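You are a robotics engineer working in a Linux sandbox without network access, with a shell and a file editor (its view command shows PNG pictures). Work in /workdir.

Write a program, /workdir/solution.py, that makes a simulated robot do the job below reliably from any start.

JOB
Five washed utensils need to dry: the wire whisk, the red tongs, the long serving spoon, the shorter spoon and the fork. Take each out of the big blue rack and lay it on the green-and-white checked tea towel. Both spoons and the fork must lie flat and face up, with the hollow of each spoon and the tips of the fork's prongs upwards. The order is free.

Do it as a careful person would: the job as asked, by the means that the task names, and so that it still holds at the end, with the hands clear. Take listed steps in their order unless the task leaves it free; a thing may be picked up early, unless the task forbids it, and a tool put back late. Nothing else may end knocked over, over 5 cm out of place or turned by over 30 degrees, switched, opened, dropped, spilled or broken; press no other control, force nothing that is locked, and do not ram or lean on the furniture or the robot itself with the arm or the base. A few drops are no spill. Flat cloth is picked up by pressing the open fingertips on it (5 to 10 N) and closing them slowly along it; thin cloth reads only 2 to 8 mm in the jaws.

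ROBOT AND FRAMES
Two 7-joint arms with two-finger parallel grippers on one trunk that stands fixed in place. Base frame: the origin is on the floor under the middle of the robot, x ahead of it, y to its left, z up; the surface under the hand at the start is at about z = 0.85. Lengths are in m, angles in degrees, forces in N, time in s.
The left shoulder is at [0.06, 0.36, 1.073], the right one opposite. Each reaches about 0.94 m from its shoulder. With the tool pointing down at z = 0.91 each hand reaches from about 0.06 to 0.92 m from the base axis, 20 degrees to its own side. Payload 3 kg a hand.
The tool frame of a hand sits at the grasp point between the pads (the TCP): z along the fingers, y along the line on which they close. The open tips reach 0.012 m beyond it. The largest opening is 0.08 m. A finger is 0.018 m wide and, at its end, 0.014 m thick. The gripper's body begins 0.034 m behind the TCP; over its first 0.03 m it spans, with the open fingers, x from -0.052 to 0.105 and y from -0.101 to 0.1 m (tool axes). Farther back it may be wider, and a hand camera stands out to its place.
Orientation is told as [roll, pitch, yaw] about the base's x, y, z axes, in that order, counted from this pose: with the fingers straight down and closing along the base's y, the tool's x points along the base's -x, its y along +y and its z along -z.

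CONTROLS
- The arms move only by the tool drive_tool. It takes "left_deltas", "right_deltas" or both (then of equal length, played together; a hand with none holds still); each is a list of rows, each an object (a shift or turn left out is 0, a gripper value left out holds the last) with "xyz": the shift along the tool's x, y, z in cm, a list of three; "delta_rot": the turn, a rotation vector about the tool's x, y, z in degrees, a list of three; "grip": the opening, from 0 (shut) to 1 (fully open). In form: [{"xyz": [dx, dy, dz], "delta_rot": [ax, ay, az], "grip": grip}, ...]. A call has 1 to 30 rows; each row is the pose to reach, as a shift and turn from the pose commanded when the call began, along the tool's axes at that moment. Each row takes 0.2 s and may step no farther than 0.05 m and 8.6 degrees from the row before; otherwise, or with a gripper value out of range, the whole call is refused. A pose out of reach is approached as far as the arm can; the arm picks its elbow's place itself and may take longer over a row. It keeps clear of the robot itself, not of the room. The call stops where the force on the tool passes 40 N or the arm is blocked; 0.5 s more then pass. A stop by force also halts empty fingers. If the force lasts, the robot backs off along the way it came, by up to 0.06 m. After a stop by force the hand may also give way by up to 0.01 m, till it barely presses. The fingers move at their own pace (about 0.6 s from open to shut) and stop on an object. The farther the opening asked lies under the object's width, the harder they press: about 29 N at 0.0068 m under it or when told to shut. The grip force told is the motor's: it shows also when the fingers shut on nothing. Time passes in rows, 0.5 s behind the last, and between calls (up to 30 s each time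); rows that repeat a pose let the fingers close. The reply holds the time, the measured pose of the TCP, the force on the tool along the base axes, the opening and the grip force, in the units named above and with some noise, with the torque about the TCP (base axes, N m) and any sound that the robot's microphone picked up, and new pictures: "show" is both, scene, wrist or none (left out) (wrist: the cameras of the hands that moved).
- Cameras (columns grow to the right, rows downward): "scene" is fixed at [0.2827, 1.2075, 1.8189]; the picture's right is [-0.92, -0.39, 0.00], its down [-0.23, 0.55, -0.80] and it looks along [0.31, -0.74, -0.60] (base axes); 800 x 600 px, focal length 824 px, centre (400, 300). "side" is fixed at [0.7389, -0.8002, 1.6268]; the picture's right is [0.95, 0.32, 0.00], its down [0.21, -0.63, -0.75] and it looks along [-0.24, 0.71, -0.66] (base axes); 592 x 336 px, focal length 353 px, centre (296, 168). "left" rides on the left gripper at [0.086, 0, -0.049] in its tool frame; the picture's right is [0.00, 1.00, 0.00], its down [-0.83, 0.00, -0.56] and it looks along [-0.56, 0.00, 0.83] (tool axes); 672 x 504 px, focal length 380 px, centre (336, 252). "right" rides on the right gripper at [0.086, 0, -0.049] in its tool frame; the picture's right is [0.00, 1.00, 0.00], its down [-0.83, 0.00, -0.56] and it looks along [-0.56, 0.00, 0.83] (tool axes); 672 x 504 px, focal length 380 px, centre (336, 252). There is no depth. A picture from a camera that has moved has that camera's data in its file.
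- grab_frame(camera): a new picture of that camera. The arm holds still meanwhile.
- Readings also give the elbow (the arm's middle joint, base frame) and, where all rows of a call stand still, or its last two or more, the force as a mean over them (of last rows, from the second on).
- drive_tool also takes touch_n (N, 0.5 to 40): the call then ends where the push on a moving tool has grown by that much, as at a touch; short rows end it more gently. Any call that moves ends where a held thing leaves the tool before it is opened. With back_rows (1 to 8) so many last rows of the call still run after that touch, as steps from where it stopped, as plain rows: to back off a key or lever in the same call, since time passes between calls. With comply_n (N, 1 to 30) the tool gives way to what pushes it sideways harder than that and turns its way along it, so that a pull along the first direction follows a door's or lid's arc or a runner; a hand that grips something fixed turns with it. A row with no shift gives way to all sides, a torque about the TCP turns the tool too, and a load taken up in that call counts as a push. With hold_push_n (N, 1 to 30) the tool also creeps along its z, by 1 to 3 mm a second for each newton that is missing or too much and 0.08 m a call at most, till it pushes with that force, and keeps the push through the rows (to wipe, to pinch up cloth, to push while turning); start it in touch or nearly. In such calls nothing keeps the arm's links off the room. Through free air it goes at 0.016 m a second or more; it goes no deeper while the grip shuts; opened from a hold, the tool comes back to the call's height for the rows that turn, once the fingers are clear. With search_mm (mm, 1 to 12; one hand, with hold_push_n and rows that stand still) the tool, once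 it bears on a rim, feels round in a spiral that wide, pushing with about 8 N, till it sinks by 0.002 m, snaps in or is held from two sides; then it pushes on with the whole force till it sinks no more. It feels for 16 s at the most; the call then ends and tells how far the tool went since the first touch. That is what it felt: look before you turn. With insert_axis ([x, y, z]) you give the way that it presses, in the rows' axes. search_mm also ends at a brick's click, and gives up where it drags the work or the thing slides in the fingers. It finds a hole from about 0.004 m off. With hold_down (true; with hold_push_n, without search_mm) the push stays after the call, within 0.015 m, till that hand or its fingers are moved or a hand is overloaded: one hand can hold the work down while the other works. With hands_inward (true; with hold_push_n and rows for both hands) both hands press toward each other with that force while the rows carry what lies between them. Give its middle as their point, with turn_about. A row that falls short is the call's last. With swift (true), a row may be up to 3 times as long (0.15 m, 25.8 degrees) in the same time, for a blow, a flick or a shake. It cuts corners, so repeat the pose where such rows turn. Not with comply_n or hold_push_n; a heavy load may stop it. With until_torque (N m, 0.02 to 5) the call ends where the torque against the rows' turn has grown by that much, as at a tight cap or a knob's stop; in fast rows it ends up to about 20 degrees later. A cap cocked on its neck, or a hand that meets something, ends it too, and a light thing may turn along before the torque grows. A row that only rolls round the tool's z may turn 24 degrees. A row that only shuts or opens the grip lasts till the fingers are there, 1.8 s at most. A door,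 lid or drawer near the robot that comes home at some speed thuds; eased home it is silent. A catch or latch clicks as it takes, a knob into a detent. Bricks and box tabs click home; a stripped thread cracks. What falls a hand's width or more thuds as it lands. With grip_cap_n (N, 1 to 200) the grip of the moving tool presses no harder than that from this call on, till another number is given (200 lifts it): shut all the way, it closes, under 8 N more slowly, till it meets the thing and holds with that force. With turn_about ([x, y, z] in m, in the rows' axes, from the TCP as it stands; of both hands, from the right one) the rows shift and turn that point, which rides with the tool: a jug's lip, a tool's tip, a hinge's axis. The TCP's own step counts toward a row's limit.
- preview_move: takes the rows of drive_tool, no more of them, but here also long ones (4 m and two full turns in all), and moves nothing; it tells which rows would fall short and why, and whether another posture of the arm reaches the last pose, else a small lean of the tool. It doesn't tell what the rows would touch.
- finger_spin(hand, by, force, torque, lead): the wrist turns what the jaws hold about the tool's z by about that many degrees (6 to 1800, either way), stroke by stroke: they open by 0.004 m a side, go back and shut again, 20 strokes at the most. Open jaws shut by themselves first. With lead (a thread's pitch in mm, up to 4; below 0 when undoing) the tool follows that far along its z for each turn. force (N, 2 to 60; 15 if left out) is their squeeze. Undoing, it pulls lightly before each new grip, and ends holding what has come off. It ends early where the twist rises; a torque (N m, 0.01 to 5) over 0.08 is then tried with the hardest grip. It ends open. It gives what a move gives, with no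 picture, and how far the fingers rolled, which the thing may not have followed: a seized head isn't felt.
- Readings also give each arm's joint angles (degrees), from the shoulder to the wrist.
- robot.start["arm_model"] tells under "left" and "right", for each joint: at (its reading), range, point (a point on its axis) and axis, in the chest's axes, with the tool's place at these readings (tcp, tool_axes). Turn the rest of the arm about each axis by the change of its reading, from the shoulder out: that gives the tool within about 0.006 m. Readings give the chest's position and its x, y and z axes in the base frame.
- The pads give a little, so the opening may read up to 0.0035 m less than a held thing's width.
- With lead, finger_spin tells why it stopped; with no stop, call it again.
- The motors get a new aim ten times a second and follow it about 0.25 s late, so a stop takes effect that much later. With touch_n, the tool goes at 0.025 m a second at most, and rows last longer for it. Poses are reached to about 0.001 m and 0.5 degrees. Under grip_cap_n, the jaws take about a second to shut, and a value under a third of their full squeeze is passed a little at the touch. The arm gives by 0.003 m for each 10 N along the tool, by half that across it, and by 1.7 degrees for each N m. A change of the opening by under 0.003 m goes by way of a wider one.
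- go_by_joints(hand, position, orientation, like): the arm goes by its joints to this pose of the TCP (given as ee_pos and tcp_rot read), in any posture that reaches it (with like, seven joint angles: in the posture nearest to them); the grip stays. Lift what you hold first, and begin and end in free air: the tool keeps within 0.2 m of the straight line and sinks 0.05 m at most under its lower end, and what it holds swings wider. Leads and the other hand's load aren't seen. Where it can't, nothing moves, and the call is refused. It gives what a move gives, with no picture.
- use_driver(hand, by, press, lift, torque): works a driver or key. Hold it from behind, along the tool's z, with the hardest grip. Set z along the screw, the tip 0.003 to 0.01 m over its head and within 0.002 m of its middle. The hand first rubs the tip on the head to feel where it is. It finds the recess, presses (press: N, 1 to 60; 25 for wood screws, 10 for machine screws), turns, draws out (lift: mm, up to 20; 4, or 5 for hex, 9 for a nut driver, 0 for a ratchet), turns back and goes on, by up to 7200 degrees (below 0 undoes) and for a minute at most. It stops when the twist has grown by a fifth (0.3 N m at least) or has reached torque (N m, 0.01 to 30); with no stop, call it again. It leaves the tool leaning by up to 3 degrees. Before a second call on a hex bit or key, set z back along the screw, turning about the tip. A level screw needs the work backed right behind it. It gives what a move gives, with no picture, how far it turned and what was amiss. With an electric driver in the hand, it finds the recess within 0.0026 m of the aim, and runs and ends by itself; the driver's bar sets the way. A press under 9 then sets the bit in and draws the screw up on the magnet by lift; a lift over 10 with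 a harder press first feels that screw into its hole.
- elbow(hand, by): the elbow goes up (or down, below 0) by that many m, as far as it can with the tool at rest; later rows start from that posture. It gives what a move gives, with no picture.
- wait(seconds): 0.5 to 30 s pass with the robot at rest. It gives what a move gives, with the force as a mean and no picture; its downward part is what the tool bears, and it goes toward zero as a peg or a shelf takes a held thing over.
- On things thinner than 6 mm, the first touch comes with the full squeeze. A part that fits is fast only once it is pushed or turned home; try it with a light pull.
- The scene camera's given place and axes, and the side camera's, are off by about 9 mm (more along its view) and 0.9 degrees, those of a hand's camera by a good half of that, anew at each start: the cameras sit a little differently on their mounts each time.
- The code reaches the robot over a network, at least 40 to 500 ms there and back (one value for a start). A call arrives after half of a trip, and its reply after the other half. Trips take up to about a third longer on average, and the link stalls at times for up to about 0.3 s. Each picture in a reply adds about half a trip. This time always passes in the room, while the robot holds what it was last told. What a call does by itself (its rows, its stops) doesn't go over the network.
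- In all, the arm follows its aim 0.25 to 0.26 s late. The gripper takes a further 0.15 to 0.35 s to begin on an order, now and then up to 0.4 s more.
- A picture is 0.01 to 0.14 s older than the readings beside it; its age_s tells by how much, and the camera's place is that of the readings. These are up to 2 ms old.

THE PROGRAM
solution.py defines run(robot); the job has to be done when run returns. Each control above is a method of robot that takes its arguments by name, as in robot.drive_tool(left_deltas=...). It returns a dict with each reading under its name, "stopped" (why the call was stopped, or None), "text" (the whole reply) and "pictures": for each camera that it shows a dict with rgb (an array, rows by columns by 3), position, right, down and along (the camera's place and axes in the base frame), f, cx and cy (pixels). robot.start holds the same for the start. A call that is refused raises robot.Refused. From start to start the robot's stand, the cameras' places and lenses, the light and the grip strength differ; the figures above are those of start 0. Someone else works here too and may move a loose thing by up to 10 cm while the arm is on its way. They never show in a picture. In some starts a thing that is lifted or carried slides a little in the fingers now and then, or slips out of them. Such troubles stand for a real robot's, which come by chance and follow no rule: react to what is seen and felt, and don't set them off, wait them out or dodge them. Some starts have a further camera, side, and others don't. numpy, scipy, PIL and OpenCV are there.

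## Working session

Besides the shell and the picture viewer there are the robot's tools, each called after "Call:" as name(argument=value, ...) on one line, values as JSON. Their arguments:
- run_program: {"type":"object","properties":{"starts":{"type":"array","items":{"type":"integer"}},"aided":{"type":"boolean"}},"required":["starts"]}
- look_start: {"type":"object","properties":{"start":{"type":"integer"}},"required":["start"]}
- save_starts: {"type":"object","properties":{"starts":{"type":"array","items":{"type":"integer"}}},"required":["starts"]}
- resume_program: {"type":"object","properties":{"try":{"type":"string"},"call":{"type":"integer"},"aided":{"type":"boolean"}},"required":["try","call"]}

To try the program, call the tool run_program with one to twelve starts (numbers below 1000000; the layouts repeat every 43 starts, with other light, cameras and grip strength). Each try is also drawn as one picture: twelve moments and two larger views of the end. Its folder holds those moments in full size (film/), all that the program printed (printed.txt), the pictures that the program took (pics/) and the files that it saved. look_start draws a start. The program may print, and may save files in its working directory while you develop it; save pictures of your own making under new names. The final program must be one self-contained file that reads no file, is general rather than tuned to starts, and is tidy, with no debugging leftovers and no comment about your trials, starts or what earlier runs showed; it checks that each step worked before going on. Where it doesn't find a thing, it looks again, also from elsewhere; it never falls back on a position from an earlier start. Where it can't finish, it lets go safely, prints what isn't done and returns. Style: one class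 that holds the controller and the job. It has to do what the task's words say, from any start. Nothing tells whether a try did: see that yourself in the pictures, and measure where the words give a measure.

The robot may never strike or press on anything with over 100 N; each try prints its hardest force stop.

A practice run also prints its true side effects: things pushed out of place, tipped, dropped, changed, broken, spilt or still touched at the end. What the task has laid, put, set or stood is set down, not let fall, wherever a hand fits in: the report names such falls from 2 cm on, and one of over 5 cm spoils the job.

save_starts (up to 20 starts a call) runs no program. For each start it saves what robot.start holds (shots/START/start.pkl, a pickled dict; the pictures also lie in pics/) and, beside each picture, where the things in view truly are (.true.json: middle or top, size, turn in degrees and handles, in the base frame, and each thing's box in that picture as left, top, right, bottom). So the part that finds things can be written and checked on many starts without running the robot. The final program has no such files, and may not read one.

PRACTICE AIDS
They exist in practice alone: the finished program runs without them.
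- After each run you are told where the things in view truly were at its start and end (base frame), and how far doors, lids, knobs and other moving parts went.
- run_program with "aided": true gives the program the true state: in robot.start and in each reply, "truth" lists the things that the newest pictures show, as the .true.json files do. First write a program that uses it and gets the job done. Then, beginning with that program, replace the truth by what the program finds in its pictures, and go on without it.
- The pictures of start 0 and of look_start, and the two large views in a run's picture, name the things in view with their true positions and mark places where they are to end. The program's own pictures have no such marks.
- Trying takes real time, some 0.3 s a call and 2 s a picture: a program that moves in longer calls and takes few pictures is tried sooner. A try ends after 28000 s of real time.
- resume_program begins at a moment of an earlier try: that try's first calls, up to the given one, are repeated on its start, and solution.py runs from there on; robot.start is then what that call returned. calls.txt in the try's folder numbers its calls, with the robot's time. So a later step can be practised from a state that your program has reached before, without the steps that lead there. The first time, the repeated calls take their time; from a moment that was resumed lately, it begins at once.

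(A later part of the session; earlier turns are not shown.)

```bash
cd /workdir; sed -n 420,800p dev/main.py
```

```text
        pose = poses[best[:4]].mean(axis=0)
        spread = 0.55 * spread + 0.45 * steps[best].std(axis=0)
    return poses[best[0]], scores[best[0]]


def best_fit(views, name, rough, ground):
    """Of all the ways in which the utensil could lie near a rough pose, the one that the views show, and its agreement."""
    rests = resting_poses(name, rough, ground)
    fits = [refine(views, name, rest, (ALONG, 0.003, 0.003, 2, 2, 10)) for rest in rests]
    fits += [refine(views, name, start, (ALONG, 0.003, 0.006, 2, 4, 10)) for rest in rests[:2] for start in propped(name, rest)]
    return max(fits, key=lambda fit: fit[1] + 0.04 * (tilt(fit[0]) < MAX_TILT))  # flat and face up is likeliest


def stencils(name, cell):
    """The utensil from above, as weights for the likeness and for the edges of an image."""
    shape = sections(name)
    outside = np.abs(np.arange(-22, 23) * cell - shape[:, 1:2]) - shape[:, 3:4]
    zones = np.array([outside < 0, (outside > 0.001) & (outside < 0.007), np.abs(outside) < 0.0015], np.float32)
    body, surround, rim = zones / np.maximum(zones.sum(axis=2, keepdims=True), 1)
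    rows = np.abs(np.arange(-75, 76)[:, None] * cell - shape[:, 0]) / cell
    share = np.maximum(1 - rows, 0) / len(shape)
    return np.float32(share @ ((body - surround) * shape[:, 5:])), np.float32(share @ rim)


def guesses(view, name, region, count=6):
    """Rough poses at which the utensil may lie in a rectangle, from one view."""
    cell, centre = 0.002, region[0]
    body, rim = stencils(name, cell)
    image = features(dict(view, colour=cv2.GaussianBlur(view["colour"], (0, 0), 0.6)), name)
    peaks = []
    for yaw in range(0, 180, 3):
        grid = plane(centre + [0, 0, 0.01], yaw, np.max(region[2]) * 1.1 + np.array([0.13, 0.044]), cell)
        flat = sample(view, image, grid)
        inside = np.isfinite(flat[..., 3]) & (within(region, grid) > 0)
        step = np.nan_to_num(np.linalg.norm(np.gradient(flat[..., :3], axis=1), axis=2))
        alike = np.where(inside, unbroken(flat[..., 3], (17, 1)), np.float32(0.3))
        for turn, way in ((0, 1), (180, -1)):
            score = (cv2.matchTemplate(alike, body[::way].copy(), cv2.TM_CCORR)
                     + 0.5 * cv2.matchTemplate(inside * step / (step + 0.15), rim[::way].copy(), cv2.TM_CCORR))
            for _ in range(3):
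                row, column = np.unravel_index(np.argmax(score), score.shape)
                peaks.append((score[row, column], [*grid[row + 75, column + 22, :2], centre[2], yaw + turn, 0, 0]))
                score[max(row - 50, 0):row + 50, max(column - 8, 0):column + 8] = -1
    chosen = []
    for _, pose in sorted(peaks, reverse=True):
        if len(chosen) < count and not any(abs(wrap(pose[3] - other[3])) < 20 and distance_to(name, other, pose[:3]) < 0.015
                                           for other in chosen):
            chosen.append(np.array(pose))
    return chosen


def cheapest(costs, clash):
    """One option from each list of costs, with the least sum; clash(i, j) adds a cost to each pair of options."""
    choices, totals = np.zeros((1, 0), int), np.zeros(1)
    for later, cost in enumerate(costs):
        sums = totals[:, None] + cost + sum(clash(earlier, later)[choices[:, earlier]] for earlier in range(later))
        kept = np.argsort(sums, axis=None)[:20000]
        choices, totals = np.column_stack([choices[kept // len(cost)], kept % len(cost)]), sums.flat[kept]
    return choices[0]


def search(views, names, region, spread, known, rack):
    """Name, pose and agreement of those of these utensils that the views show in a rectangle, away from known places."""
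    def doubt(name, pose):
        """The shadow at the foot of the rack's wall looks rather like a handle."""
        return 0.12 * (np.abs(within(rack, spine(name, pose))).max() < 0.04)

    options = []
    for name in names:
        telling = views if name == "fork" else views[:1]  # on its edge, the fork hardly shows from above
        fits = [refine(views, name, pose, spread) for view in telling for rough in guesses(view, name, region)
                for pose in resting_poses(name, rough, region[0][2])]
        options.append([(pose, score - doubt(name, pose)) for pose, score in fits
                        if all(overlap(name, pose, *item) < SAME for item in known)] + [(None, SEEN)])

    def clash(first, second):
        return np.array([[a is not None and b is not None
                          and max(overlap(names[first], a, names[second], b), overlap(names[second], b, names[first], a)) > SAME
                          for b, _ in options[second]] for a, _ in options[first]], float)

    choice = cheapest([np.array([-score for _, score in fits]) for fits in options], clash)
    return [(name, *fits[index]) for name, fits, index in zip(names, options, choice) if fits[index][0] is not None]


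# ---- Room for the hand ----
def clearance(position, angles, opening, obstacles):
    """The least distance to these points from the hand's body and, given an opening, from its jaws."""
    local = (obstacles - position) @ rotation(angles)
    boxes = [[(-0.03, -0.101, -0.2), (0.03, 0.101, -0.034)], [(-0.052, -0.101, -0.2), (0.105, 0.101, -0.045)]]
    if opening is not None:
        boxes.append([(-0.009, -opening / 2 - 0.016, -0.034), (0.009, opening / 2 + 0.016, FINGERTIP)])
    return min(np.maximum(low - local, local - high).max(axis=1).min() for low, high in np.array(boxes))


def tip_depth(pitch):
    """From the TCP down to the lowest edge of the fingertips."""
    return FINGERTIP * np.cos(np.radians(pitch)) + 0.009 * np.sin(np.radians(abs(pitch)))


def hand_pose(pose, along, facing):
    """The tool pose that grips a lying utensil so far from its middle; the camera is over its head if facing > 0."""
    position = pose[:3] + along * heading(pose[3]) + [0, 0, tip_depth(LEAN) + 0.001]
    return position, np.array([pose[3] + 90 + 90 * facing, LEAN, 0.0])


def reachable(position, angles):
    return stretch("right", position, angles) < WRIST_REACH


def strain(position, angles):
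    """A cost for poses for which the right arm has to fold up tightly or to swing its elbow aside."""
    twist = wrap(angles[0] - azimuth("right", position - 0.207 * rotation(angles)[:, 2]) - WRIST_MIDDLE["right"])
    return 2 * max(0.2 - stretch("right", position, angles), 0) + 0.002 * max(abs(twist) - 160, 0)


def finger_pose(edge, yaw, pitch):
    """The tool pose that has the lower edge of the shut fingertips at this point."""
    angles = np.array([yaw, pitch, 0.0])
    return edge - rotation(angles) @ [0.009, 0, FINGERTIP], angles


def release_opening(name):
    return 2 * half_width(name, GRIP_AT[name]) + 0.012


class DryingJob:
    """Moves the arms, looks, and takes the utensils over one by one."""

    def __init__(self, robot):
        self.robot = robot
        self.state = robot.start
        self.aim = {hand: self.pose(hand) for hand in REST}  # the pose that each hand was last told
        self.stopped = None  # why the robot stopped the last move, if it did
        self.twisted = dict.fromkeys(REST, False)  # whether an arm's posture has kept it from a pose
        self.mount = np.zeros(6)
        self.rack = self.towel = self.surface = None
        self.spots = {}  # for each utensil, the places on the towel where it could be laid
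        self.poses = {}  # where each utensil was last seen
        self.false_leads = []  # (name, pose) where a closer look showed nothing
        self.misses = []  # where the fingers went down in vain
        self.put_back = set()  # those that were taken back into the rack to make room
        self.lifted = set()  # those that have been in the hand
        self.laid = set()  # those that were set down on the towel when they last left the hand
        self.origin = None  # the tool pose at which the held utensil was gripped, or can else be put down

    # ---- Moving ----
    def pose(self, hand="right"):
        position = np.array(self.state[hand + "_ee_pos"])
        roll, pitch, yaw = self.state[hand + "_tcp_rot"]
        wound = azimuth(hand, position) - self.state[hand + "_joint angles"][-1]  # about the yaw, in whole turns too
        return position, np.array([wrap(yaw, wound - 180), pitch, roll])

    def opening(self, hand="right"):
        return self.state[hand + "_gripper_width"]

    def holds(self, name, hand="right"):
        return HELD_WIDTH[name][0] < self.opening(hand) < HELD_WIDTH[name][1]

    def settle(self):
        """Lets the arms come to rest, and goes on from where they are."""
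        self.state = self.robot.wait(seconds=0.5)
        self.aim = {hand: self.pose(hand) for hand in REST}

    def move(self, position, angles=None, opening=None, step=0.045, hand="right", **options):
        """Drives the tool straight to a pose; tells whether it got there without a stop."""
        start, start_angles = self.aim[hand]
        position = np.asarray(position, float)
        angles = np.array(start_angles if angles is None else angles, float)
        turn = wrap(angles[0] - start_angles[0])
        angles[0] = start_angles[0] + turn if abs(turn) < 10 else wrist_yaw(hand, position, angles[0])
        count = int(max(np.linalg.norm(position - start) / step, np.abs(angles - start_angles).sum() / 8.4)) + 1
        for shares in np.array_split(np.arange(1, count + 1) / count, (count - 1) // 30 + 1):
            origin, axes = self.aim[hand][0], rotation(self.aim[hand][1])
            path = [(start + share * (position - start), start_angles + share * (angles - start_angles)) for share in shares]
            rows = [{"xyz": (100 * (point - origin) @ axes).tolist(),
                     "delta_rot": Rotation.from_matrix(axes.T @ rotation(turned)).as_rotvec(degrees=True).tolist()}
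                    for point, turned in path]
            if opening is not None:
                rows[0]["grip"] = min(opening / MAX_OPENING, 1.0)
            self.state = self.robot.drive_tool(**{hand + "_deltas": rows}, **options)
            self.aim[hand] = path[-1]
            self.stopped = self.state["stopped"]
            if self.stopped or self.miss(hand, *path[-1]) > 0.012:
                self.settle()
                if self.stopped or self.miss(hand, *path[-1]) > 0.008:
                    self.twisted[hand] |= not self.stopped and self.is_at_limit(hand)
                    return False
        return True

    def is_at_limit(self, hand):
        """Whether a joint of the shoulder or the wrist is at its end; for the elbow, no other posture would help."""
        ends = np.transpose(self.robot.start["arm_model"][hand]["range"])
        at_end = np.abs(ends - self.state[hand + "_joint angles"]).min(axis=0) < 3
        return at_end.any() and not at_end[ELBOW]

    def miss(self, hand, position, angles):
        """How far the tool is from a pose, with ten degrees counted like 17 mm."""
        here, turned = self.pose(hand)
        return np.linalg.norm(here - position) + 0.1 * Rotation.from_matrix(rotation(turned).T @ rotation(angles)).magnitude()

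    def move_to_height(self, height, hand="right", **options):
        return self.move([*self.aim[hand][0][:2], height], hand=hand, **options)

    def rise(self, hand="right"):
        """Lifts the hand above the rack's rim; a lost load stops the arm once, so it tries twice."""
        top = in_reach(hand, [*self.aim[hand][0][:2], TRAVEL_Z], self.aim[hand][1])
        return any(self.aim[hand][0][2] > TRAVEL_Z - 0.01 or self.move(top, step=0.03, hand=hand) for _ in range(2))

    def relax(self, position, angles, hand):
        """Takes the hand to high above a point by the arm's joints, into a posture far from their limits."""
        position = in_reach(hand, [*position[:2], max(position[2], CARRY_Z + 0.05)], angles)
        self.robot.elbow(hand=hand, by=0.4)
        self.move_to_height(position[2], hand)
        out = azimuth(hand, position)
        posture = [out, -20, 0, 120, 0, 80, out - wrist_yaw(hand, position, angles[0])]
        with contextlib.suppress(self.robot.Refused):
            self.robot.go_by_joints(hand=hand, position=position.tolist(), like=[float(angle) for angle in posture],
                                    orientation=[float(wrap(angle)) for angle in angles[::-1]])
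        self.twisted[hand] = False
        self.settle()

    def travel(self, position, angles, opening=None, hand="right"):
        """Goes to a pose, or to above it if it is lower than the way over the rack's rim."""
        above = in_reach(hand, [*position[:2], max(position[2], TRAVEL_Z)], angles)
        if not self.rise(hand) and self.stopped:
            return False
        arrived = not self.twisted[hand] and self.move(above, angles, opening, hand=hand)
        if self.twisted[hand]:
            self.relax(above, angles, hand)
            arrived = self.move(above, angles, opening, hand=hand)
        return arrived

    def set_fingers(self, opening, hand="right"):
        for _ in range(2):
            self.state = self.robot.drive_tool(**{hand + "_deltas": [{"grip": min(opening / MAX_OPENING, 1.0)}] * 2})
            if not self.state["stopped"]:
                return
            self.settle()

    def feel_down(self, lowest, force, hand="right"):
        """Lowers the tool slowly till it touches something; tells whether it did."""
        return not self.move_to_height(lowest, hand, step=0.001, touch_n=force)

    def release(self, opening, hand="right"):
        """Opens the fingers little by little and draws them up and away."""
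        for width in np.arange(opening, self.opening(hand) + 0.003, -0.012)[::-1]:
            self.set_fingers(width, hand)
        self.move_to_height(self.aim[hand][0][2] + 0.025, hand, step=0.008)
        self.rise(hand)

    def is_laden(self, hand):
        return self.state[hand + "_grip_force"] > 3 and self.opening(hand) > EMPTY

    def let_go(self, name=None):
        """Puts down whatever a hand still holds at a free place, and raises the hands."""
        for hand in REST:
            if self.is_laden(hand) and self.aim[hand][0][2] > RACK_RIM_Z:
                self.carry(*self.origin, hand)
                self.travel(*self.origin, hand=hand)
            on_edge = self.is_laden(hand) and self.opening(hand) < ON_EDGE
            if on_edge and self.rise(hand):  # set down leaning, it comes to lie on a face
                position, (yaw, _, _) = self.aim[hand]
                low, obstacles = np.array([*position[:2], RACK_FLOOR_Z + 0.025]), self.obstacles(name)
                self.move(position, max(((yaw, 0, roll) for roll in (-30, 30)),
                                        key=lambda angles: clearance(low, angles, None, obstacles)), hand=hand)
            if self.is_laden(hand):
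                self.move_to_height(COUNTER_Z, hand, step=0.003, touch_n=3)
                self.move_to_height(self.aim[hand][0][2] + 0.003, hand)
                self.release(self.opening(hand) + 0.02, hand)
            self.rise(hand)

    def park(self, hand):
        if np.linalg.norm(self.aim[hand][0] - REST[hand]) > 0.02:
            self.travel(REST[hand], (0, 0, 0), MAX_OPENING, hand)

    # ---- Looking ----
    def picture(self):
        """A new view from the right hand's camera, with the fingers blanked out."""
        self.settle()
        view = remount(make_view(self.robot.grab_frame(camera="right")["pictures"]["right"]), self.mount)
        position, angles = self.pose()
        slack = 0.002 if self.mount.any() else 0.012
        for side in (-1, 1):
            corners = [(x * (0.01 + slack), side * (self.opening() / 2 + y), z)
                       for x in (-1, 1) for z, outer in ((FINGERTIP + slack, 0.015), (-0.034, 0.032))
                       for y in (-slack, outer + slack)]
            hide(view, position + np.array(corners) @ rotation(angles).T)
        return view

    def look(self, target, offset, yaw):
        """A view of a point from this offset, or from as near to that as the arm reaches."""
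        eye = target + offset
        for _ in range(4):
            position, angles = viewing_pose(target, eye, yaw)
            eye = eye + 0.7 * (in_reach("right", position, angles) - position)
        self.travel(*viewing_pose(target, eye, yaw), MAX_OPENING)
        return self.picture()

    def locate(self, what, height, channel):
        """Roughly where the large green or blue thing is; if the first pictures don't show it, looks along the counter."""
        views = [make_view(picture) for picture in self.robot.start["pictures"].values()]
        ahead = np.array([0.5, 0.0, height])
        for aside in (0.0, -0.35, 0.3, -0.65, None):
            found = [box for view in views if (box := outline([view], plane(ahead, 0, (0.5, 0.9), 0.002), channel))]
            if found:
                return max(found, key=lambda box: box[2].prod())[0]
            if aside is None:
                raise RuntimeError(f"the {what} is nowhere to be seen")
            views = [self.look(ahead + [0, aside, 0], np.array([-0.1, 0, 0.42]), 0.0)]

    def map_towel(self, centre):
        """Looks at the towel from several sides, for the camera's mount and the towel's outline and folds."""
        out = azimuth("right", centre)
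        stations = ((0, -0.04, 0.0, 0.0), (0, -0.14, 0.07, 0.04), (0, -0.14, -0.08, -0.04),
                    (70, -0.03, -0.08, 0.0), (140, -0.10, 0.06, 0.04), (140, 0.02, -0.04, -0.04))
        views = [self.look(centre + aim * heading(out + 90),
                           ahead * heading(out) + (aside - aim) * heading(out + 90) + [0, 0, 0.37], out + turn)
                 for turn, ahead, aside, aim in stations]
        if not self.mount.any():
            self.mount = fit_mount(views, centre)
            views = [remount(view, self.mount) for view in views]
        self.towel = outline(views, plane(centre, 0, (0.33, 0.33), 0.002), GREEN)
        if self.towel is None:
            raise RuntimeError("the towel's outline can't be made out")
        self.surface = relief(views, *self.towel[:2], self.towel[2] + [0.052, 0.028])
        middle, yaw, half_size = outline(views, cv2.resize(self.surface, None, fx=2, fy=2), GREEN) or self.towel
        self.towel = np.array([*middle[:2], CLOTH_Z]), yaw, half_size
        self.spots = {}

    def view_rack(self, centre, turn=0.0):
        """Views into the rack from above and at a slant; they also give the rack's outline."""
        floor = np.array([*centre[:2], RACK_FLOOR_Z])
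        views = [self.look(floor, [0, 0, 0.34] - 0.19 * heading(turn), turn),
                 self.look(floor, np.array([0, 0, 0.48]), 90 + turn)][::-1]
        rack = outline(views, plane(np.array([*centre[:2], RACK_RIM_Z]), 0, (0.36, 0.36), 0.002), BLUE)
        if rack is not None and np.abs(rack[2] - RACK_HALF_SIZE).max() < 0.012:
            self.rack = rack[0], rack[1], np.full(2, RACK_HALF_SIZE)
        return views

    def view_towel(self, turn=0.0):
        """Views of the towel and the counter round it, from above and at a slant."""
        centre, yaw, _ = self.towel
        return [self.look(centre, np.array([0, 0, 0.46]), yaw + 180 - turn),
                self.look(centre, [0, 0, 0.32] - 0.2 * heading(yaw + 90 - turn), yaw + 90 - turn)]

    def find_rack(self, centre):
        """Outlines the rack, and finds the utensils in it."""
        for turn in (0.0, 90.0, -90.0):
            views = self.view_rack(centre, turn)
            if self.rack is not None:
                self.confirm(self.search_rack(views), SURE)
                return
            rough = outline(views, plane(centre, 0, (0.45, 0.45), 0.002), BLUE)
            centre = centre if rough is None else rough[0]
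        raise RuntimeError("the rack's outline can't be made out")

    def missing(self):
        return [name for name in SHAPES if name not in self.poses]

    def search_in(self, views, region, spread):
        return search(views, self.missing(), region, spread, [*self.poses.items(), *self.false_leads], self.rack)

    def search_rack(self, views):
        floor = np.array([*self.rack[0][:2], RACK_FLOOR_Z]), self.rack[1], self.rack[2] - RACK_WALL
        return self.search_in(views, floor, (0.008, 0.002, 0.001, 2, 0.5, 0))

    def search_counter(self, views):
        return self.search_in(views, (*self.towel[:2], self.towel[2] + 0.08), (0.008, 0.003, 0.004, 2, 2, 5))

    def confirm(self, leads, least=SEEN):
        """Follows leads, the best first, with a closer look at those that are doubtful or may have turned over."""
        for name, pose, score in sorted(leads, key=lambda lead: -lead[2]):
            if score >= least and name not in self.poses and all(overlap(name, pose, *other) < SAME for other in self.others(name)):
                self.poses[name] = pose
                if score < SURE or name in self.lifted or tilt(pose) > MAX_TILT:
                    self.inspect(name)
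                if name not in self.poses:
                    self.false_leads.append((name, pose))

    def survey(self):
        """Finds the utensils whose place isn't known, in the rack or on the counter; if need be, looks from elsewhere."""
```

```bash
cd /workdir; sed -n 800,1210p dev/main.py
```

```text
        """Finds the utensils whose place isn't known, in the rack or on the counter; if need be, looks from elsewhere."""
        if self.missing():
            self.poses = {name: pose for name, pose in self.poses.items() if within(self.rack, pose[:3]) < 0}
        for turn in (0.0, 90.0):
            if self.missing():
                in_rack = self.search_rack(self.view_rack(self.rack[0], turn))
                self.confirm(in_rack, SURE)
            if self.missing():
                self.confirm([*self.search_counter(self.view_towel(turn)), *(lead for lead in in_rack if lead[2] < SURE)])

    def still_there(self, name, view):
        """Tells whether the view shows the utensil where it was, and notes its exact pose; else forgets its place."""
        before = self.poses.pop(name)
        (pose, score), (_, shifted) = (refine([view], name, before, (along, 0.002, 0, 1, 0, 0)) for along in (0.003, 0.025))
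        if (score > max(SEEN, shifted - 0.05) and abs((pose - before)[:3] @ heading(before[3] + 90)) < 0.006
                and abs(pose[3] - before[3]) < 4):
            self.poses[name] = pose
        return name in self.poses

    def glance(self, name):
        """Looks from above whether a utensil lies where it should; forgets its place if it isn't there."""
        before = self.poses.pop(name)
        view = self.look(before[:3], np.array([0, 0, 0.33]), self.towel[1] + 180)
        pose, score = refine([view], name, before, (0.005, 0.005, 0, 2, 0, 0))
        if score > SEEN:
            self.poses[name] = pose

    def inspect(self, name):
        """Looks from above and from both sides how a utensil lies; forgets its place if it isn't there."""
        before = self.poses.pop(name)
        head = spine(name, before)[-20]
        views, out = [self.look(before[:3], np.array([0, 0, 0.33]), self.towel[1] + 180)], azimuth("right", head)
        for yaw in before[3] + np.array([90, -90]):
            view = self.look(head, [0, 0, 0.21] - 0.18 * heading(yaw), out + np.clip(wrap(yaw - out, -135), -105, 190))
            views.append(hide_walls(view, self.rack, head))
        pose, score = best_fit(views, name, before, self.ground(before))
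        if score > CONFIRMED:
            self.poses[name] = pose

    def lies_well(self, name):
        """Whether the utensil is seen on the towel, flat and face up if it has to be."""
        return (name in self.poses and np.mean(within(self.towel, spine(name, self.poses[name])) > 0) > 0.8
                and (name not in FACE_UP or tilt(self.poses[name]) < MAX_TILT))

    def is_done(self, name):
        return name in self.laid and self.lies_well(name)

    # ---- Choosing ----
    def ground(self, pose):
        return RACK_FLOOR_Z if within(self.rack, pose[:3]) > 0 else CLOTH_Z

    def others(self, name):
        return [(other, pose) for other, pose in self.poses.items() if other != name]

    def obstacles(self, name):
        return np.vstack([walls(self.rack)] + [skin(*other) for other in self.others(name)])

    def misses_near(self, position):
        return sum(np.linalg.norm(position - miss) < 0.008 for miss in self.misses)

    def cover(self, name, pose, with_hand=False):
        """What the utensil, or it and the hand letting it go, takes up of the towel's grid: low down, and higher up."""
        low = distance_to(name, pose, self.surface)
        along, aside = ((self.surface - pose[:3]) @ heading(pose[3] + turn) for turn in (0, 90))
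        if with_hand:
            ahead, aside = (along - GRIP_AT[name]) * (heading(pose[3]) @ heading(self.towel[1])), np.abs(aside)
            low = np.minimum(low, np.maximum(np.abs(ahead) - 0.01, aside - release_opening(name) / 2 - 0.014))
            high = np.maximum(np.abs(ahead + 0.025) - 0.035, aside - 0.101)
        else:
            strand = np.array(SHAPES[name][0]) / 1000
            high = np.where(np.interp(along, strand[:, 0], strand[:, 2] + strand[:, 4]) > 0.036, low, 1.0)
        return np.float32(np.clip(1 - np.array([low, high]) / 0.007, 0, 1))

    def find_spots(self, name):
        """For each lane across the towel and either way round, the best pose for the utensil and its cost."""
        middle, yaw, half_size = self.towel
        lengthwise, sideways = np.gradient(self.surface[..., 2], 0.004)
        inside = within(self.towel, self.surface)
        unevenness = np.minimum(sideways ** 2 + 0.05 * lengthwise ** 2, 0.4) + 5 * (self.surface[..., 2] - COUNTER_Z)
        unevenness = np.where(inside > 0.008, unevenness, 0)
        unevenness = np.mean([cv2.dilate(unevenness, np.ones((1, cells))) for cells in (1, 5, 9)], axis=0)  # folds shift
        burden = NEEDS_LEVEL[name] * unevenness + np.clip(0.3 - 30 * inside, 0, 0.6)
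        rack, spots = walls(self.rack), []
        for lane, facing in itertools.product(np.arange(0.012 - half_size[1], half_size[1] - 0.012, 0.004), (1, -1)):
            options = []
            for shift in (0.0, -0.015, 0.015, -0.03, 0.03):
                pose = np.array([*middle + lane * heading(yaw + 90) + shift * heading(yaw), yaw + 90 - 90 * facing, 0, 0])
                grip = hand_pose(pose, GRIP_AT[name], facing)
                if reachable(*grip) and clearance(*grip, MAX_OPENING, rack) > 0.005:
                    cover = self.cover(name, pose)[0]
                    ends = 0.3 + ((self.surface - pose[:3]) @ heading(yaw) / sections(name)[:, 0].max()) ** 2
                    weight = ends * cover / np.maximum(cover.sum(axis=1, keepdims=True), 1)
                    options.append((np.average(burden, weights=weight) + 0.1 * abs(shift), facing, pose))
            spots += sorted(options, key=lambda option: option[0])[:1]
        if not spots:
            raise RuntimeError("the towel is out of reach")
        return spots

    def choose_spot(self, name, facing=None):
        """The pose for this utensil that leaves the best places for the others, and the way round to hold it."""
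        names = [name] + [other for other in SHAPES if other != name and not self.is_done(other)]
        for other in set(names) - set(self.spots):
            self.spots[other] = self.find_spots(other)
        bare, handled = ([np.array([self.cover(other, pose, with_hand).ravel() for _, _, pose in self.spots[other]])
                          for other in names] for with_hand in (False, True))
        taken = sum((self.cover(*other).ravel() for other in self.others(name)), np.zeros(bare[0].shape[1]))
        costs = [np.array([cost for cost, _, _ in self.spots[other]]) + 0.004 * covers @ taken
                 for other, covers in zip(names, handled)]
        if facing is not None:
            costs[0] += [way != facing for _, way, _ in self.spots[name]]
        index = cheapest(costs, lambda earlier, later: 0.004 * bare[earlier] @ handled[later].T)[0]
        return self.spots[name][index][1:]

    def choose_grasp(self, name, facing):
        """The grasp with the most room: (tool position, angles, opening, place along the utensil, facing), or None."""
        pose, obstacles, options = self.poses[name], self.obstacles(name), []
        ground, own = self.ground(pose), skin(name, pose)
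        best, slides = ((GRIP_AT_FACE_DOWN[name], (0.0, -0.01, 0.01)) if is_face_down(name, pose)
                        else (GRIP_AT[name], (0.0, -0.012, 0.012, -0.025, -0.04)))
        for way, slide in itertools.product((1, -1), slides):
            handle = handle_at(name, pose, best + slide)
            base = handle[2] - 0.009 if handle[2] > ground + 0.022 else ground  # it may be propped on something
            position, angles = hand_pose(np.array([*handle[:2], base, *pose[3:]]), 0.0, way)
            if not reachable(position, angles) or clearance(position, angles, None, own) < 0:
                continue
            for aside, play in itertools.product(np.arange(-0.028, 0.029, 0.004), (0.012, 0.008, 0.005)):
                opening = 2 * (half_width(name, best + slide) + abs(aside) + play)
                spot = position + aside * heading(pose[3] + 90)
                if opening <= MAX_OPENING and (room := clearance(spot, angles, opening, obstacles)) > 0.002:
                    cost = (0.03 * NEEDS_LEVEL[name] * (way != facing) + 0.7 * abs(slide) + abs(aside) - play
                            - 3 * min(room, 0.006) + strain(spot, angles) + 0.012 * self.misses_near(spot))
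                    options.append((cost, (spot, angles, opening, best + slide, way)))
        return min(options, key=lambda option: option[0])[1] if options else None

    def freedom(self, name, pose):
        """How far the place to grip a utensil in this pose is from the rack's walls and from other utensils."""
        along = (GRIP_AT_FACE_DOWN if is_face_down(name, pose) else GRIP_AT)[name]
        grip = handle_at(name, pose, along)
        gaps = [distance_to(*other, grip) - half_width(name, along) for other in self.others(name)]
        return min(abs(within(self.rack, grip)), 0.13) + 2 * min(gaps + [0.03])

    def shifts(self, name, along, yaw):
        """The ways that a utensil can be drawn back against `yaw` without running into anything, each with its gain."""
        start = pose = self.poses[name]

        def trouble(place):
            points = spine(name, place)
            beyond = np.sign(within(self.rack, start[:3])) * (within(self.rack, points) - RACK_WALL / 2) < 0
            astray = np.maximum(within(self.rack, points), within(self.towel, points)) < -0.07
            return np.mean(beyond | astray) + sum(overlap(name, place, *other, 0.008) for other in self.others(name))

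        for way in np.arange(0.01, 0.11, 0.01):
            pose = shoved(name, pose, along, -0.01 * heading(yaw))
            if trouble(pose) > trouble(start) + 0.1:
                return
            yield way, self.freedom(name, pose) - self.freedom(name, start)

    def finger_posts(self, name, along, yaw):
        """The ways to set the shut fingers behind a section of the utensil, or to press on it, each with its cost."""
        pose = self.poses[name]
        handle, width, skew = handle_at(name, pose, along), half_width(name, along), abs(heading(yaw) @ heading(pose[3]))
        low = max(handle[2] - 0.007, self.ground(pose) + 0.002)
        for gap in (0.008, 0.004, 0.001):
            edge = [*(handle + (width * (1 + skew ** 2) + gap + 0.02 * skew) * heading(yaw))[:2], low]
            yield np.array(edge), False, 0.03 * (low > handle[2] - 0.005) - 2 * gap
        if name in FACE_UP:
            for offset in (0.0, 0.003 - width):
                yield handle + offset * heading(yaw), True, 0.06 - 2 * min(width, 0.015) + 0.5 * abs(offset)

    def choose_nudge(self, name):
        """How the shut fingers can best draw a utensil into the open: (position, angles, way, pressing), or None."""
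        pose, obstacles, options = self.poses[name], self.obstacles(name), []
        own, ends = skin(name, pose), sections(name)[:, 0]
        for yaw, along in itertools.product([*self.rack[1] + SIDES, pose[3] + 90, pose[3] - 90],
                                            np.arange(ends.min() + 0.025, ends.max() - 0.015, 0.012)):
            if abs(heading(yaw) @ heading(pose[3])) > 0.7:
                continue
            shifts = list(self.shifts(name, along, yaw))
            for (edge, pressing, cost), pitch in itertools.product(self.finger_posts(name, along, yaw), (0, -12, -24, -33)):
                position, angles = finger_pose(edge, yaw, pitch)
                if not reachable(position, angles) or clearance(position, angles, None, own) < 0.001:
                    continue
                cost += (0.15 * abs(along - GRIP_AT[name]) - 0.0002 * pitch + 0.3 * strain(position, angles)
                         + 0.012 * self.misses_near(position))
                for way, gain in [(0.0, 0.0), *shifts[:3 if pressing else None]]:
                    if clearance(position - way * heading(yaw), angles, 0.0, obstacles) < 0.001:
                        break
                    if gain > 0.008:
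                        options.append((cost - gain + 0.1 * way, (position, angles, way + 0.005, pressing)))
        return min(options, key=lambda option: option[0])[1] if options else None

    def choose_blocker(self, name):
        """The nearest utensil that could be taken out of this one's way, or None."""
        gaps = {other: distance_to(other, pose, spine(name, self.poses[name])).min() for other, pose in self.others(name)}
        return next((other for other in sorted(gaps, key=gaps.get)
                     if gaps[other] < 0.08 and other not in self.put_back and self.choose_grasp(other, 1)), None)

    # ---- The job ----
    def nudge(self, name, position, angles, way, pressing):
        """Sets the shut fingers behind a utensil that has no room round it, or on it, and draws it into the open."""
        del self.poses[name]
        self.misses.append(position)
        if not (self.travel(position, angles, 0.0) and self.move_to_height(position[2] + 0.09)):
            return
        self.settle()
        touched = (not self.move(position + [0, 0, 0.006], angles, step=0.003, touch_n=2.5)
                   or self.feel_down(position[2] - 0.012 * pressing, 2.5))
        if self.aim["right"][0][2] > position[2] + 0.008:
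            return
        if touched and not pressing:
            self.move_to_height(self.aim["right"][0][2] + 0.002)
        self.move(self.aim["right"][0] - way * heading(angles[0]), step=0.004,
                  **({"hold_push_n": 3} if pressing else {"touch_n": 5}))
        self.settle()

    def pick(self, name, facing):
        """Grips the utensil and lifts it; gives the place along it and the way round that it is held."""
        position, angles, _, _, facing = self.choose_grasp(name, facing)
        if not (self.travel(position, angles, MAX_OPENING) and self.move(position + [0, 0, 0.07], angles, step=0.02)
                and self.still_there(name, self.picture())):
            return None
        grasp = self.choose_grasp(name, facing)
        if grasp is None or grasp[4] != facing:
            return None
        position, angles, opening, along, _ = grasp
        self.misses.append(position)
        if not (self.move(position + [0, 0, 0.06], angles, opening, step=0.003)
                and self.move(position + [0, 0, 0.005], angles, step=0.005, touch_n=4)):
            return None
        if self.feel_down(position[2] - 0.006, 2.5):
            self.move_to_height(self.aim["right"][0][2] + (0.0015 if within(self.rack, position) > 0 else 0.003))
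        self.origin = self.aim["right"]
        self.laid.discard(name)
        self.set_fingers(0.0)
        if self.opening() > EMPTY:
            self.lifted.add(name)
        if not self.holds(name):
            return None
        self.misses.pop()
        lifted = self.move_to_height(position[2] + 0.02, step=0.005) and self.rise()
        return (along, facing) if lifted and self.holds(name) else None

    def carry(self, position, angles, hand="right"):
        """Takes what the hand holds to above a point, high over the rack's rim."""
        here, turned = self.aim[hand]
        if not self.move(in_reach(hand, [*here[:2], CARRY_Z], turned), hand=hand) and self.stopped:
            return False
        return self.travel([*position[:2], CARRY_Z], angles, hand=hand)

    def turn_over(self, name, facing):
        """Passes the face-down utensil to the left hand, which takes it from its other side."""
        lying, (gripped, gripped_angles) = np.array([*self.poses[name][:5], 180.0]), self.origin
        giving, across = np.array([LEAN, 0.0, 90.0]), heading(gripped_angles[0] + 90)
        turn = rotation(giving) @ rotation(gripped_angles).T
        grip = handle_at(name, lying, GRIP_AT[name]) - gripped
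        position = MEETING + turn @ (grip - grip @ across * across)
        axes = turn @ frame(lying) @ rotation(hand_pose(np.zeros(6), 0.0, facing)[1])
        taking = Rotation.from_matrix(axes @ TOOL_DOWN).as_euler("ZYX", degrees=True)
        if not (self.carry(MEETING - [0, 0.1, 0], (LEAN, 0, 0)) and self.travel(MEETING, giving) and self.holds(name)
                and self.travel(position - 0.15 * axes[:, 2], taking, 0.04, "left")
                and self.move(position - 0.05 * axes[:, 2], taking, hand="left")):
            return False
        self.settle()
        if self.move(MEETING, giving) and self.move(position, taking, step=0.004, hand="left", touch_n=4):
            self.set_fingers(0.0, "left")
        giver, taker = ("right", "left") if self.holds(name, "left") else ("left", "right")
        self.set_fingers(0.04, giver)
        self.move(self.aim[giver][0] - 0.08 * rotation(self.aim[giver][1])[:, 2], step=0.015, hand=giver)
        self.park(giver)
        self.travel(MEETING + 0.25 * (SHOULDER[taker] - MEETING) * [1, 1, 0], (0, 0, 0), hand=taker)
        return self.holds(name, "left")

    def set_down(self, name, along, facing, hand):
        """Carries the held utensil to its place on the towel and lets it go there; tells whether that worked."""
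        _, pose = self.choose_spot(name, facing)
        position, angles = hand_pose(pose, along, facing)
        if hand == "left":
            self.origin = position, angles
        if not (self.travel(position, angles, hand=hand) and self.holds(name, hand)
                and self.move(position + [0, 0, 0.07], angles, step=0.03, hand=hand) and self.holds(name, hand)):
            return False
        self.settle()
        self.move(position + [0, 0, 0.006], angles, step=0.005, hand=hand, touch_n=3)
        for force in (2.5, 5, 9):
            touched = self.feel_down(position[2] - 0.01, force, hand)
            if not touched or self.aim[hand][0][2] < position[2] + 0.008:
                break
        if not (touched and self.holds(name, hand)):
            return False
        self.move_to_height(self.aim[hand][0][2] + 0.001, hand)
        self.release(release_opening(name), hand)
        self.poses[name] = pose
        return True

    def take_over(self, name, along, facing):
        """Takes the utensil in the right hand to its place on the towel; tells whether that worked."""
        if is_face_down(name, self.poses[name]):
            return self.turn_over(name, facing) and self.set_down(name, GRIP_AT[name], facing, "left")
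        way = [self.rack[0], self.towel[0]] if within(self.rack, self.origin[0]) > 0 else [self.towel[0]]
        return (all(self.carry(point, (self.towel[1] + 180, LEAN, 0)) and self.holds(name) for point in way)
                and self.set_down(name, along, facing, "right"))

    def transfer(self, name, facing):
        """Moves one utensil to the towel and looks at the result."""
        hold = self.pick(name, facing)
        done = hold and self.take_over(name, *hold)
        self.let_go(name)
        self.park("left")
        if done:
            self.laid.add(name)
            self.glance(name)
        else:
            self.poses.pop(name, None)

    def make_room(self, name):
        """Takes a utensil that is in another's way back to the freest place in the rack."""
        def room(pose):
            return min([distance_to(other, place, spine(name, pose)).min() for other, place in self.others(name)] + [0.06])

        self.put_back.add(name)
        if hold := self.pick(name, 1):
            places = [np.array([*self.rack[0] + aside * heading(yaw + 90), yaw, 0, 0])
                      for aside in (0, 0.05, -0.05, 0.1, -0.1) for yaw in self.rack[1] + SIDES]
            self.origin = hand_pose(max((place for place in places if reachable(*hand_pose(place, *hold))), key=room), *hold)
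        self.let_go(name)
        self.poses.pop(name, None)

    def pat_flat(self, name):
        """Presses lightly on the handle of a laid spoon that has rocked onto the side of its bowl, and looks again."""
        if not self.is_done(name) or abs(self.poses[name][5]) < ROCKED_TILT:
            return
        handle, yaw = handle_at(name, self.poses[name], GRIP_AT[name] - 0.02), self.poses[name][3]
        position, angles = handle + [0, 0, tip_depth(LEAN)], (wrap(yaw, self.towel[1] + 90, 180), LEAN, 0)
        if self.travel(position, angles, 0.0) and self.move(position + [0, 0, 0.05], angles, step=0.02):
            self.settle()
            if self.move(position + [0, 0, 0.01], angles, step=0.004, touch_n=2):
                self.feel_down(position[2] - 0.012, 2)
            self.move_to_height(position[2] + 0.012, step=0.002)
        self.inspect(name)

    def advance(self, names):
        """Moves the first of these utensils that can be gripped, else makes room round one; gives its name, if any."""
        for name in names:
            if self.choose_grasp(name, 1):
                self.transfer(name, self.choose_spot(name)[0])
                return name
        for name in names:
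            if nudge := self.choose_nudge(name):
                self.nudge(name, *nudge)
                return name
        for name in names:
            if self.lies_well(name):  # it has slipped onto the towel, where it can stay
                self.laid.add(name)
            elif blocker := self.choose_blocker(name):
                self.make_room(blocker)
                return name
        return None

    def next_step(self, tries):
        """Deals with one utensil, with those that have fallen on the counter first; gives its name, if there is one."""
        waiting = sorted((name for name in SHAPES if name in self.poses and not self.is_done(name) and tries[name] < MAX_TRIES),
                         key=lambda name: tries[name] // 3)
        fallen = [name for name in waiting if within(self.rack, self.poses[name][:3]) < 0]
        return self.advance(fallen) or self.advance([name for name in waiting if name not in fallen])

    def review(self):
        """Looks whether the towel and what was laid on it still lie as they should."""
        middle, yaw, _ = self.towel
        view = self.look(middle, np.array([0, 0, 0.46]), yaw + 180)
        seen = outline([view], plane(middle, 0, (0.33, 0.33), 0.002), GREEN)
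        if seen is not None and np.linalg.norm(seen[0] - middle) > 0.025:
            self.map_towel(seen[0])
        for name in filter(self.is_done, SHAPES):
            if name in FACE_UP:
                self.inspect(name)
                self.pat_flat(name)
            else:
                self.glance(name)
        self.poses = {name: self.poses[name] for name in filter(self.is_done, SHAPES)}

    def work(self):
        self.park("left")
        rack = self.locate("rack", RACK_RIM_Z, BLUE)
        self.map_towel(self.locate("towel", CLOTH_Z, GREEN))
        self.find_rack(rack)
        tries = dict.fromkeys(SHAPES, 0)
        for _ in range(4):
            self.survey()
            while name := self.next_step(tries):
                tries[name] += 1
                self.survey()
            self.review()
            if all(map(self.is_done, SHAPES)):
                return

    def run(self):
        try:
            self.work()
        except Exception as trouble:  # whatever it is, the hands must still let go
            print("Stopped early:", trouble)
        self.let_go()
        self.park("right")
        left = [name for name in SHAPES if not self.is_done(name)]
        print("Not laid on the towel: " + ", ".join(left) if left else "All five utensils lie on the towel.")


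def run(robot):
    DryingJob(robot).run()
```

```bash
cd /workdir; kill 2225; cat dev/t29.py; cat dev/cases2.py; cat dev/harness.py; cat dev/seq.sh
```

```text
# search benchmark
import sys,glob,time; sys.path.insert(0,'dev')
from cases import *
cv2.setNumThreads(1)
C=[c for f in sorted(glob.glob('/tmp/cases2/*.pkl')) for c in pickle.load(open(f,'rb'))]
G={}; g0=main.guesses
for arg in sys.argv[1:]:
    vars(main).update(eval(arg)); main.SEEN=0.2; hit=[]; miss=[]; false=[]; t0=time.process_time()
    for c in C:
        name,T,rack,towel=c['name'],c['T'],c['rack'],c['towel']; vs=[unpack(v) for v in c['views']]
        region,spread=((np.array([*rack[0][:2],RACK_FLOOR_Z]),rack[1],rack[2]-RACK_WALL),(0.008,0.002,0.001,2,0.5,0)) if c['in_rack'] else ((*towel[:2],towel[2]+0.08),(0.008,0.003,0.004,2,2,5))
        r=(main.search(vs,[name],region,spread,[(n,tpose(T,n)) for n in SHAPES if n!=name],rack)+[(name,np.zeros(6),0)])[0][1:]
        centre=np.array(T[name]['centre']); here=(within(rack,centre)>0)==c['in_rack']; ok=np.linalg.norm(r[0][:2]-centre[:2])<0.03
        (hit if ok else miss if here else false).append((round(float(r[1]),2),f"{c['run'][1:3]}_{c['run'][9:]}:{c['call']}{name[:2]}{'I' if c['in_rack'] else 'O'}t{T[name]['tilt']}"))
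    f=lambda L:' '.join(f'{t}={s}' for s,t in L)
    print(arg,len(hit),'hit, quartiles',np.percentile([s for s,_ in hit],[10,25,50,75]).round(2),f(sorted(hit)[:8]),f'{time.process_time()-t0:.0f}s'); print('  missed',f(miss)); print('  ',len(false),'false',f(sorted(false)[::-1][:10]),flush=True)
# cache of recorded searches (one missing utensil each)
import sys,glob,os; sys.path.insert(0,'dev')
from cases import *
for d in sys.argv[1:]:
    if not os.path.exists(d+'/rec.pkl'): continue
    V,info=views(d); N=pickle.load(open(d+'/notes.pkl','rb')); out=[]; seen=set(); rack=info['rack']
    if rack is None: continue
    for call,kind,_,found in N:
        if kind!='search' or call<32: continue
        vs=[v for v in V if v['call']<call][-2:]; T=vs[-1]['truth']
        if any(n not in T for n in SHAPES): continue
        in_rack=within(rack,vs[0]['position'])>0.03 and within(rack,vs[1]['position'])>0.03
        if in_rack: vs=vs[::-1]
        for name in SHAPES:
            t=T[name]; c=np.array(t['centre']); home=abs(wrap(t['yaw']+90))<3 and t['tilt']<3
            laid=[n for n in N if n[0]<call and n[1] in('glance','inspect') and name in n[3] and np.linalg.norm(n[3][name][:2]-c[:2])<0.02 and within(rack,c)<0 and t['tilt']<20]
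            if home or laid: continue
            key=(name,*np.round(c[:2]/0.02).astype(int),in_rack,round(np.degrees(np.arctan2(*vs[0]['axes'][0][:2]))/60))
            if key in seen: continue
            seen.add(key); out.append(dict(run=d[5:],call=call,name=name,T=T,in_rack=in_rack,rack=rack,towel=info['towel'],views=[pack(v) for v in vs]))
    os.makedirs('/tmp/cases2',exist_ok=True); pickle.dump(out,open('/tmp/cases2/'+d[5:]+'.pkl','wb')); print(d[5:],len(out),end='; ')


# ======== practice harness ========
import pickle as _pk, time as _time, traceback as _tb
np.set_printoptions(precision=4, suppress=True, linewidth=200)
_R = [None]; LIMIT = [1800]
def log(*a):
    with open('log.txt', 'a') as f: print(f'[{len(_R[0].calls) - 1 if _R[0] else 0}]', *a, file=f)
def _short(x):
    if isinstance(x, np.ndarray): return np.array2string(x.round(3) if x.shape != (6,) else np.append(x[:3].round(4), x[3:].round(1)), separator=',').replace(' ', '')
    if isinstance(x, dict): return '{' + ' '.join(f'{k}:{_short(v)}' for k, v in x.items()) + '}' if 'colour' not in x else 'view'
    if isinstance(x, (list, tuple)): return '(' + ' '.join(map(_short, x)) + ')'
    return f'{x:.4g}' if isinstance(x, float) else str(x)
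class _Rec:
    def __init__(s, robot):
        s._r = robot; s.start = robot.start; s.Refused = robot.Refused; s.calls = [('start', {}, robot.start)]; s.truth = {}; s.notes = []
        s.see(robot.start)
    def see(s, out):
        for t in out.get('truth') or []:
            if t['name'] in SHAPES or 'towel' in t['name'] or 'rack' in t['name']:
                o = s.truth.get(t['name'])
                held = out.get('right_grip_force', 9) > 3 and out.get('right_gripper_width', 1) > 0.002 and out.get('right_ee_pos') and np.linalg.norm(np.subtract(out['right_ee_pos'], t['centre'])) < 0.08
                if o and not (held and abs(o.get('tilt', 0) - t.get('tilt', 0)) < 4) and (np.abs(np.subtract(o['centre'], t['centre'])).max() > 0.004 or abs(wrap(o.get('yaw',0) - t.get('yaw',0))) > 3 or abs(o.get('tilt',0) - t.get('tilt',0)) > 4):
                    log('  TRUTH', t['name'], o['centre'], o.get('yaw',0), '->', t['centre'], t.get('yaw',0), 'tilt', t.get('tilt',0))
                s.truth[t['name']] = t
    def __getattr__(s, name):
        def call(**kw):
            try: out = getattr(s._r, name)(**kw)
            except s.Refused as e: log('  REFUSED', name, str(e)[:200]); raise
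            s.calls.append((name, kw, out)); s.see(out)
            if out.get('clock', 0) > LIMIT[0]: raise KeyboardInterrupt('practice run too long')
            if out.get('stopped'): log('  STOP', out['stopped'].split(': ')[-1][:36], out['right_ee_pos'], out['right_ft_force'], out['right_gripper_width'])
            if name != 'elbow' and 'out of reach' in out.get('text', ''): log('  SHORT', out['text'].split('as far as the arm can: ')[1].split(chr(10))[0][:90].replace(' (1 is at the shoulder)', ''))
            return out
        return call
def _wrap(owner, name):
    fn = getattr(owner, name) if owner else globals()[name]
    def inner(*a, **k):
        t = _time.process_time()
        try: out = fn(*a, **k)
        except Exception: log(_tb.format_exc()); raise
        extra = ''
        if owner: extra = f'z={a[0].pose()[0][2]:.4f} w={a[0].opening():.4f}'
        if name == 'map_towel': extra = _short(a[0].towel) + _short(a[0].mount * 1000)
        if name == 'search': res = out; out = {k: (p, v) for k, p, v in res}; extra = ' '.join(f'{k}:{v[1]:.2f}' for k, v in out.items()); _R[0].notes.append((len(_R[0].calls), name, {}, out)); log(name, extra, '|', _short({k: v[0] for k, v in out.items()})); return res
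        if name == 'find_rack': extra = _short(a[0].rack)
        if name in ('inspect', 'glance'): extra = 'LOST' if a[1] not in a[0].poses else 'done' if a[0].is_done(a[1]) else 'waiting'
        log(name, _short([x for x in a if isinstance(x, (str, int, float))]), '->', _short(out), extra, f'{_time.process_time() - t:.1f}s')
        _R[0].notes.append((len(_R[0].calls), name, {k: v for k, v in vars(a[0]).items() if k in ('mount', 'rack', 'towel')} if owner else {}, dict(a[0].poses) if owner else {}))
        return out
    setattr(owner, name, inner) if owner else globals().__setitem__(name, inner)
for _n in 'map_towel find_rack choose_spot pick set_down inspect glance turn_over nudge choose_nudge make_room relax work'.split():
    if hasattr(DryingJob, _n): _wrap(DryingJob, _n)
_wrap(None, 'search')
_refine = refine
def refine(views, name, pose, spread, *a, **k):
    out = _refine(views, name, pose, spread, *a, **k)
    import sys
    if sys._getframe(1).f_code.co_name in ('still_there', 'inspect', 'glance') or sys._getframe(2).f_code.co_name in ('still_there', 'inspect', 'glance'):
        t = _R[0].truth.get(name)
        log('  fit', name, _short(out), *(['true', t['centre'], t['yaw'], t['tilt']] if t else []))
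    return out
_run = run
def run(robot):
    rec = _R[0] = _Rec(robot); t0 = _time.process_time()
    try: _run(rec)
    except Exception: log(_tb.format_exc()); raise
    finally:
        log('END', 'clock', [o['clock'] for _, _, o in rec.calls if 'clock' in o][-1], 'cpu', round(_time.process_time() - t0), {n: rec.truth[n]['tilt'] for n in SHAPES if n in rec.truth})
        for _, _, out in rec.calls:
            for p in (out.get('pictures') or {}).values():
                p['jpg'] = cv2.imencode('.jpg', p['rgb'], [cv2.IMWRITE_JPEG_QUALITY, 98, cv2.IMWRITE_JPEG_SAMPLING_FACTOR, cv2.IMWRITE_JPEG_SAMPLING_FACTOR_444])[1]; del p['rgb']
        _pk.dump(rec.calls, open('rec.pkl', 'wb')); _pk.dump(rec.notes, open('notes.pkl', 'wb'))
#!/bin/sh
# dev/seq.sh 017 [skip lines] [max chars]: compact sequence of steps per run
for d in runs/$1_*; do echo == $d; grep -E "DROP|SHORT.*end|REFUSED|Traceback|Error|\] (pick|set_down|turn_over|pull_clear|search|relax|inspect|glance)|END" $d/log.txt | sed -E 's/ +/ /g; s/\|.*//; s/[0-9.]+s$//; s/z=[0-9.]+ //; s/-> None (LOST|done|waiting)/\1/; s/serving spoon/SV/g; s/ w=0.0/ w/; s/inspect/insp/; s/set_down \((\S+) .* (right|left)\) -> (True|False).*/set \1 \2 \3/; s/[]()[]//g; s/ -> / /' | cut -c1-110 | awk "NR>${2:-7}" | tr '\n' ';' | cut -c1-${3:-2600}; echo; done
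```

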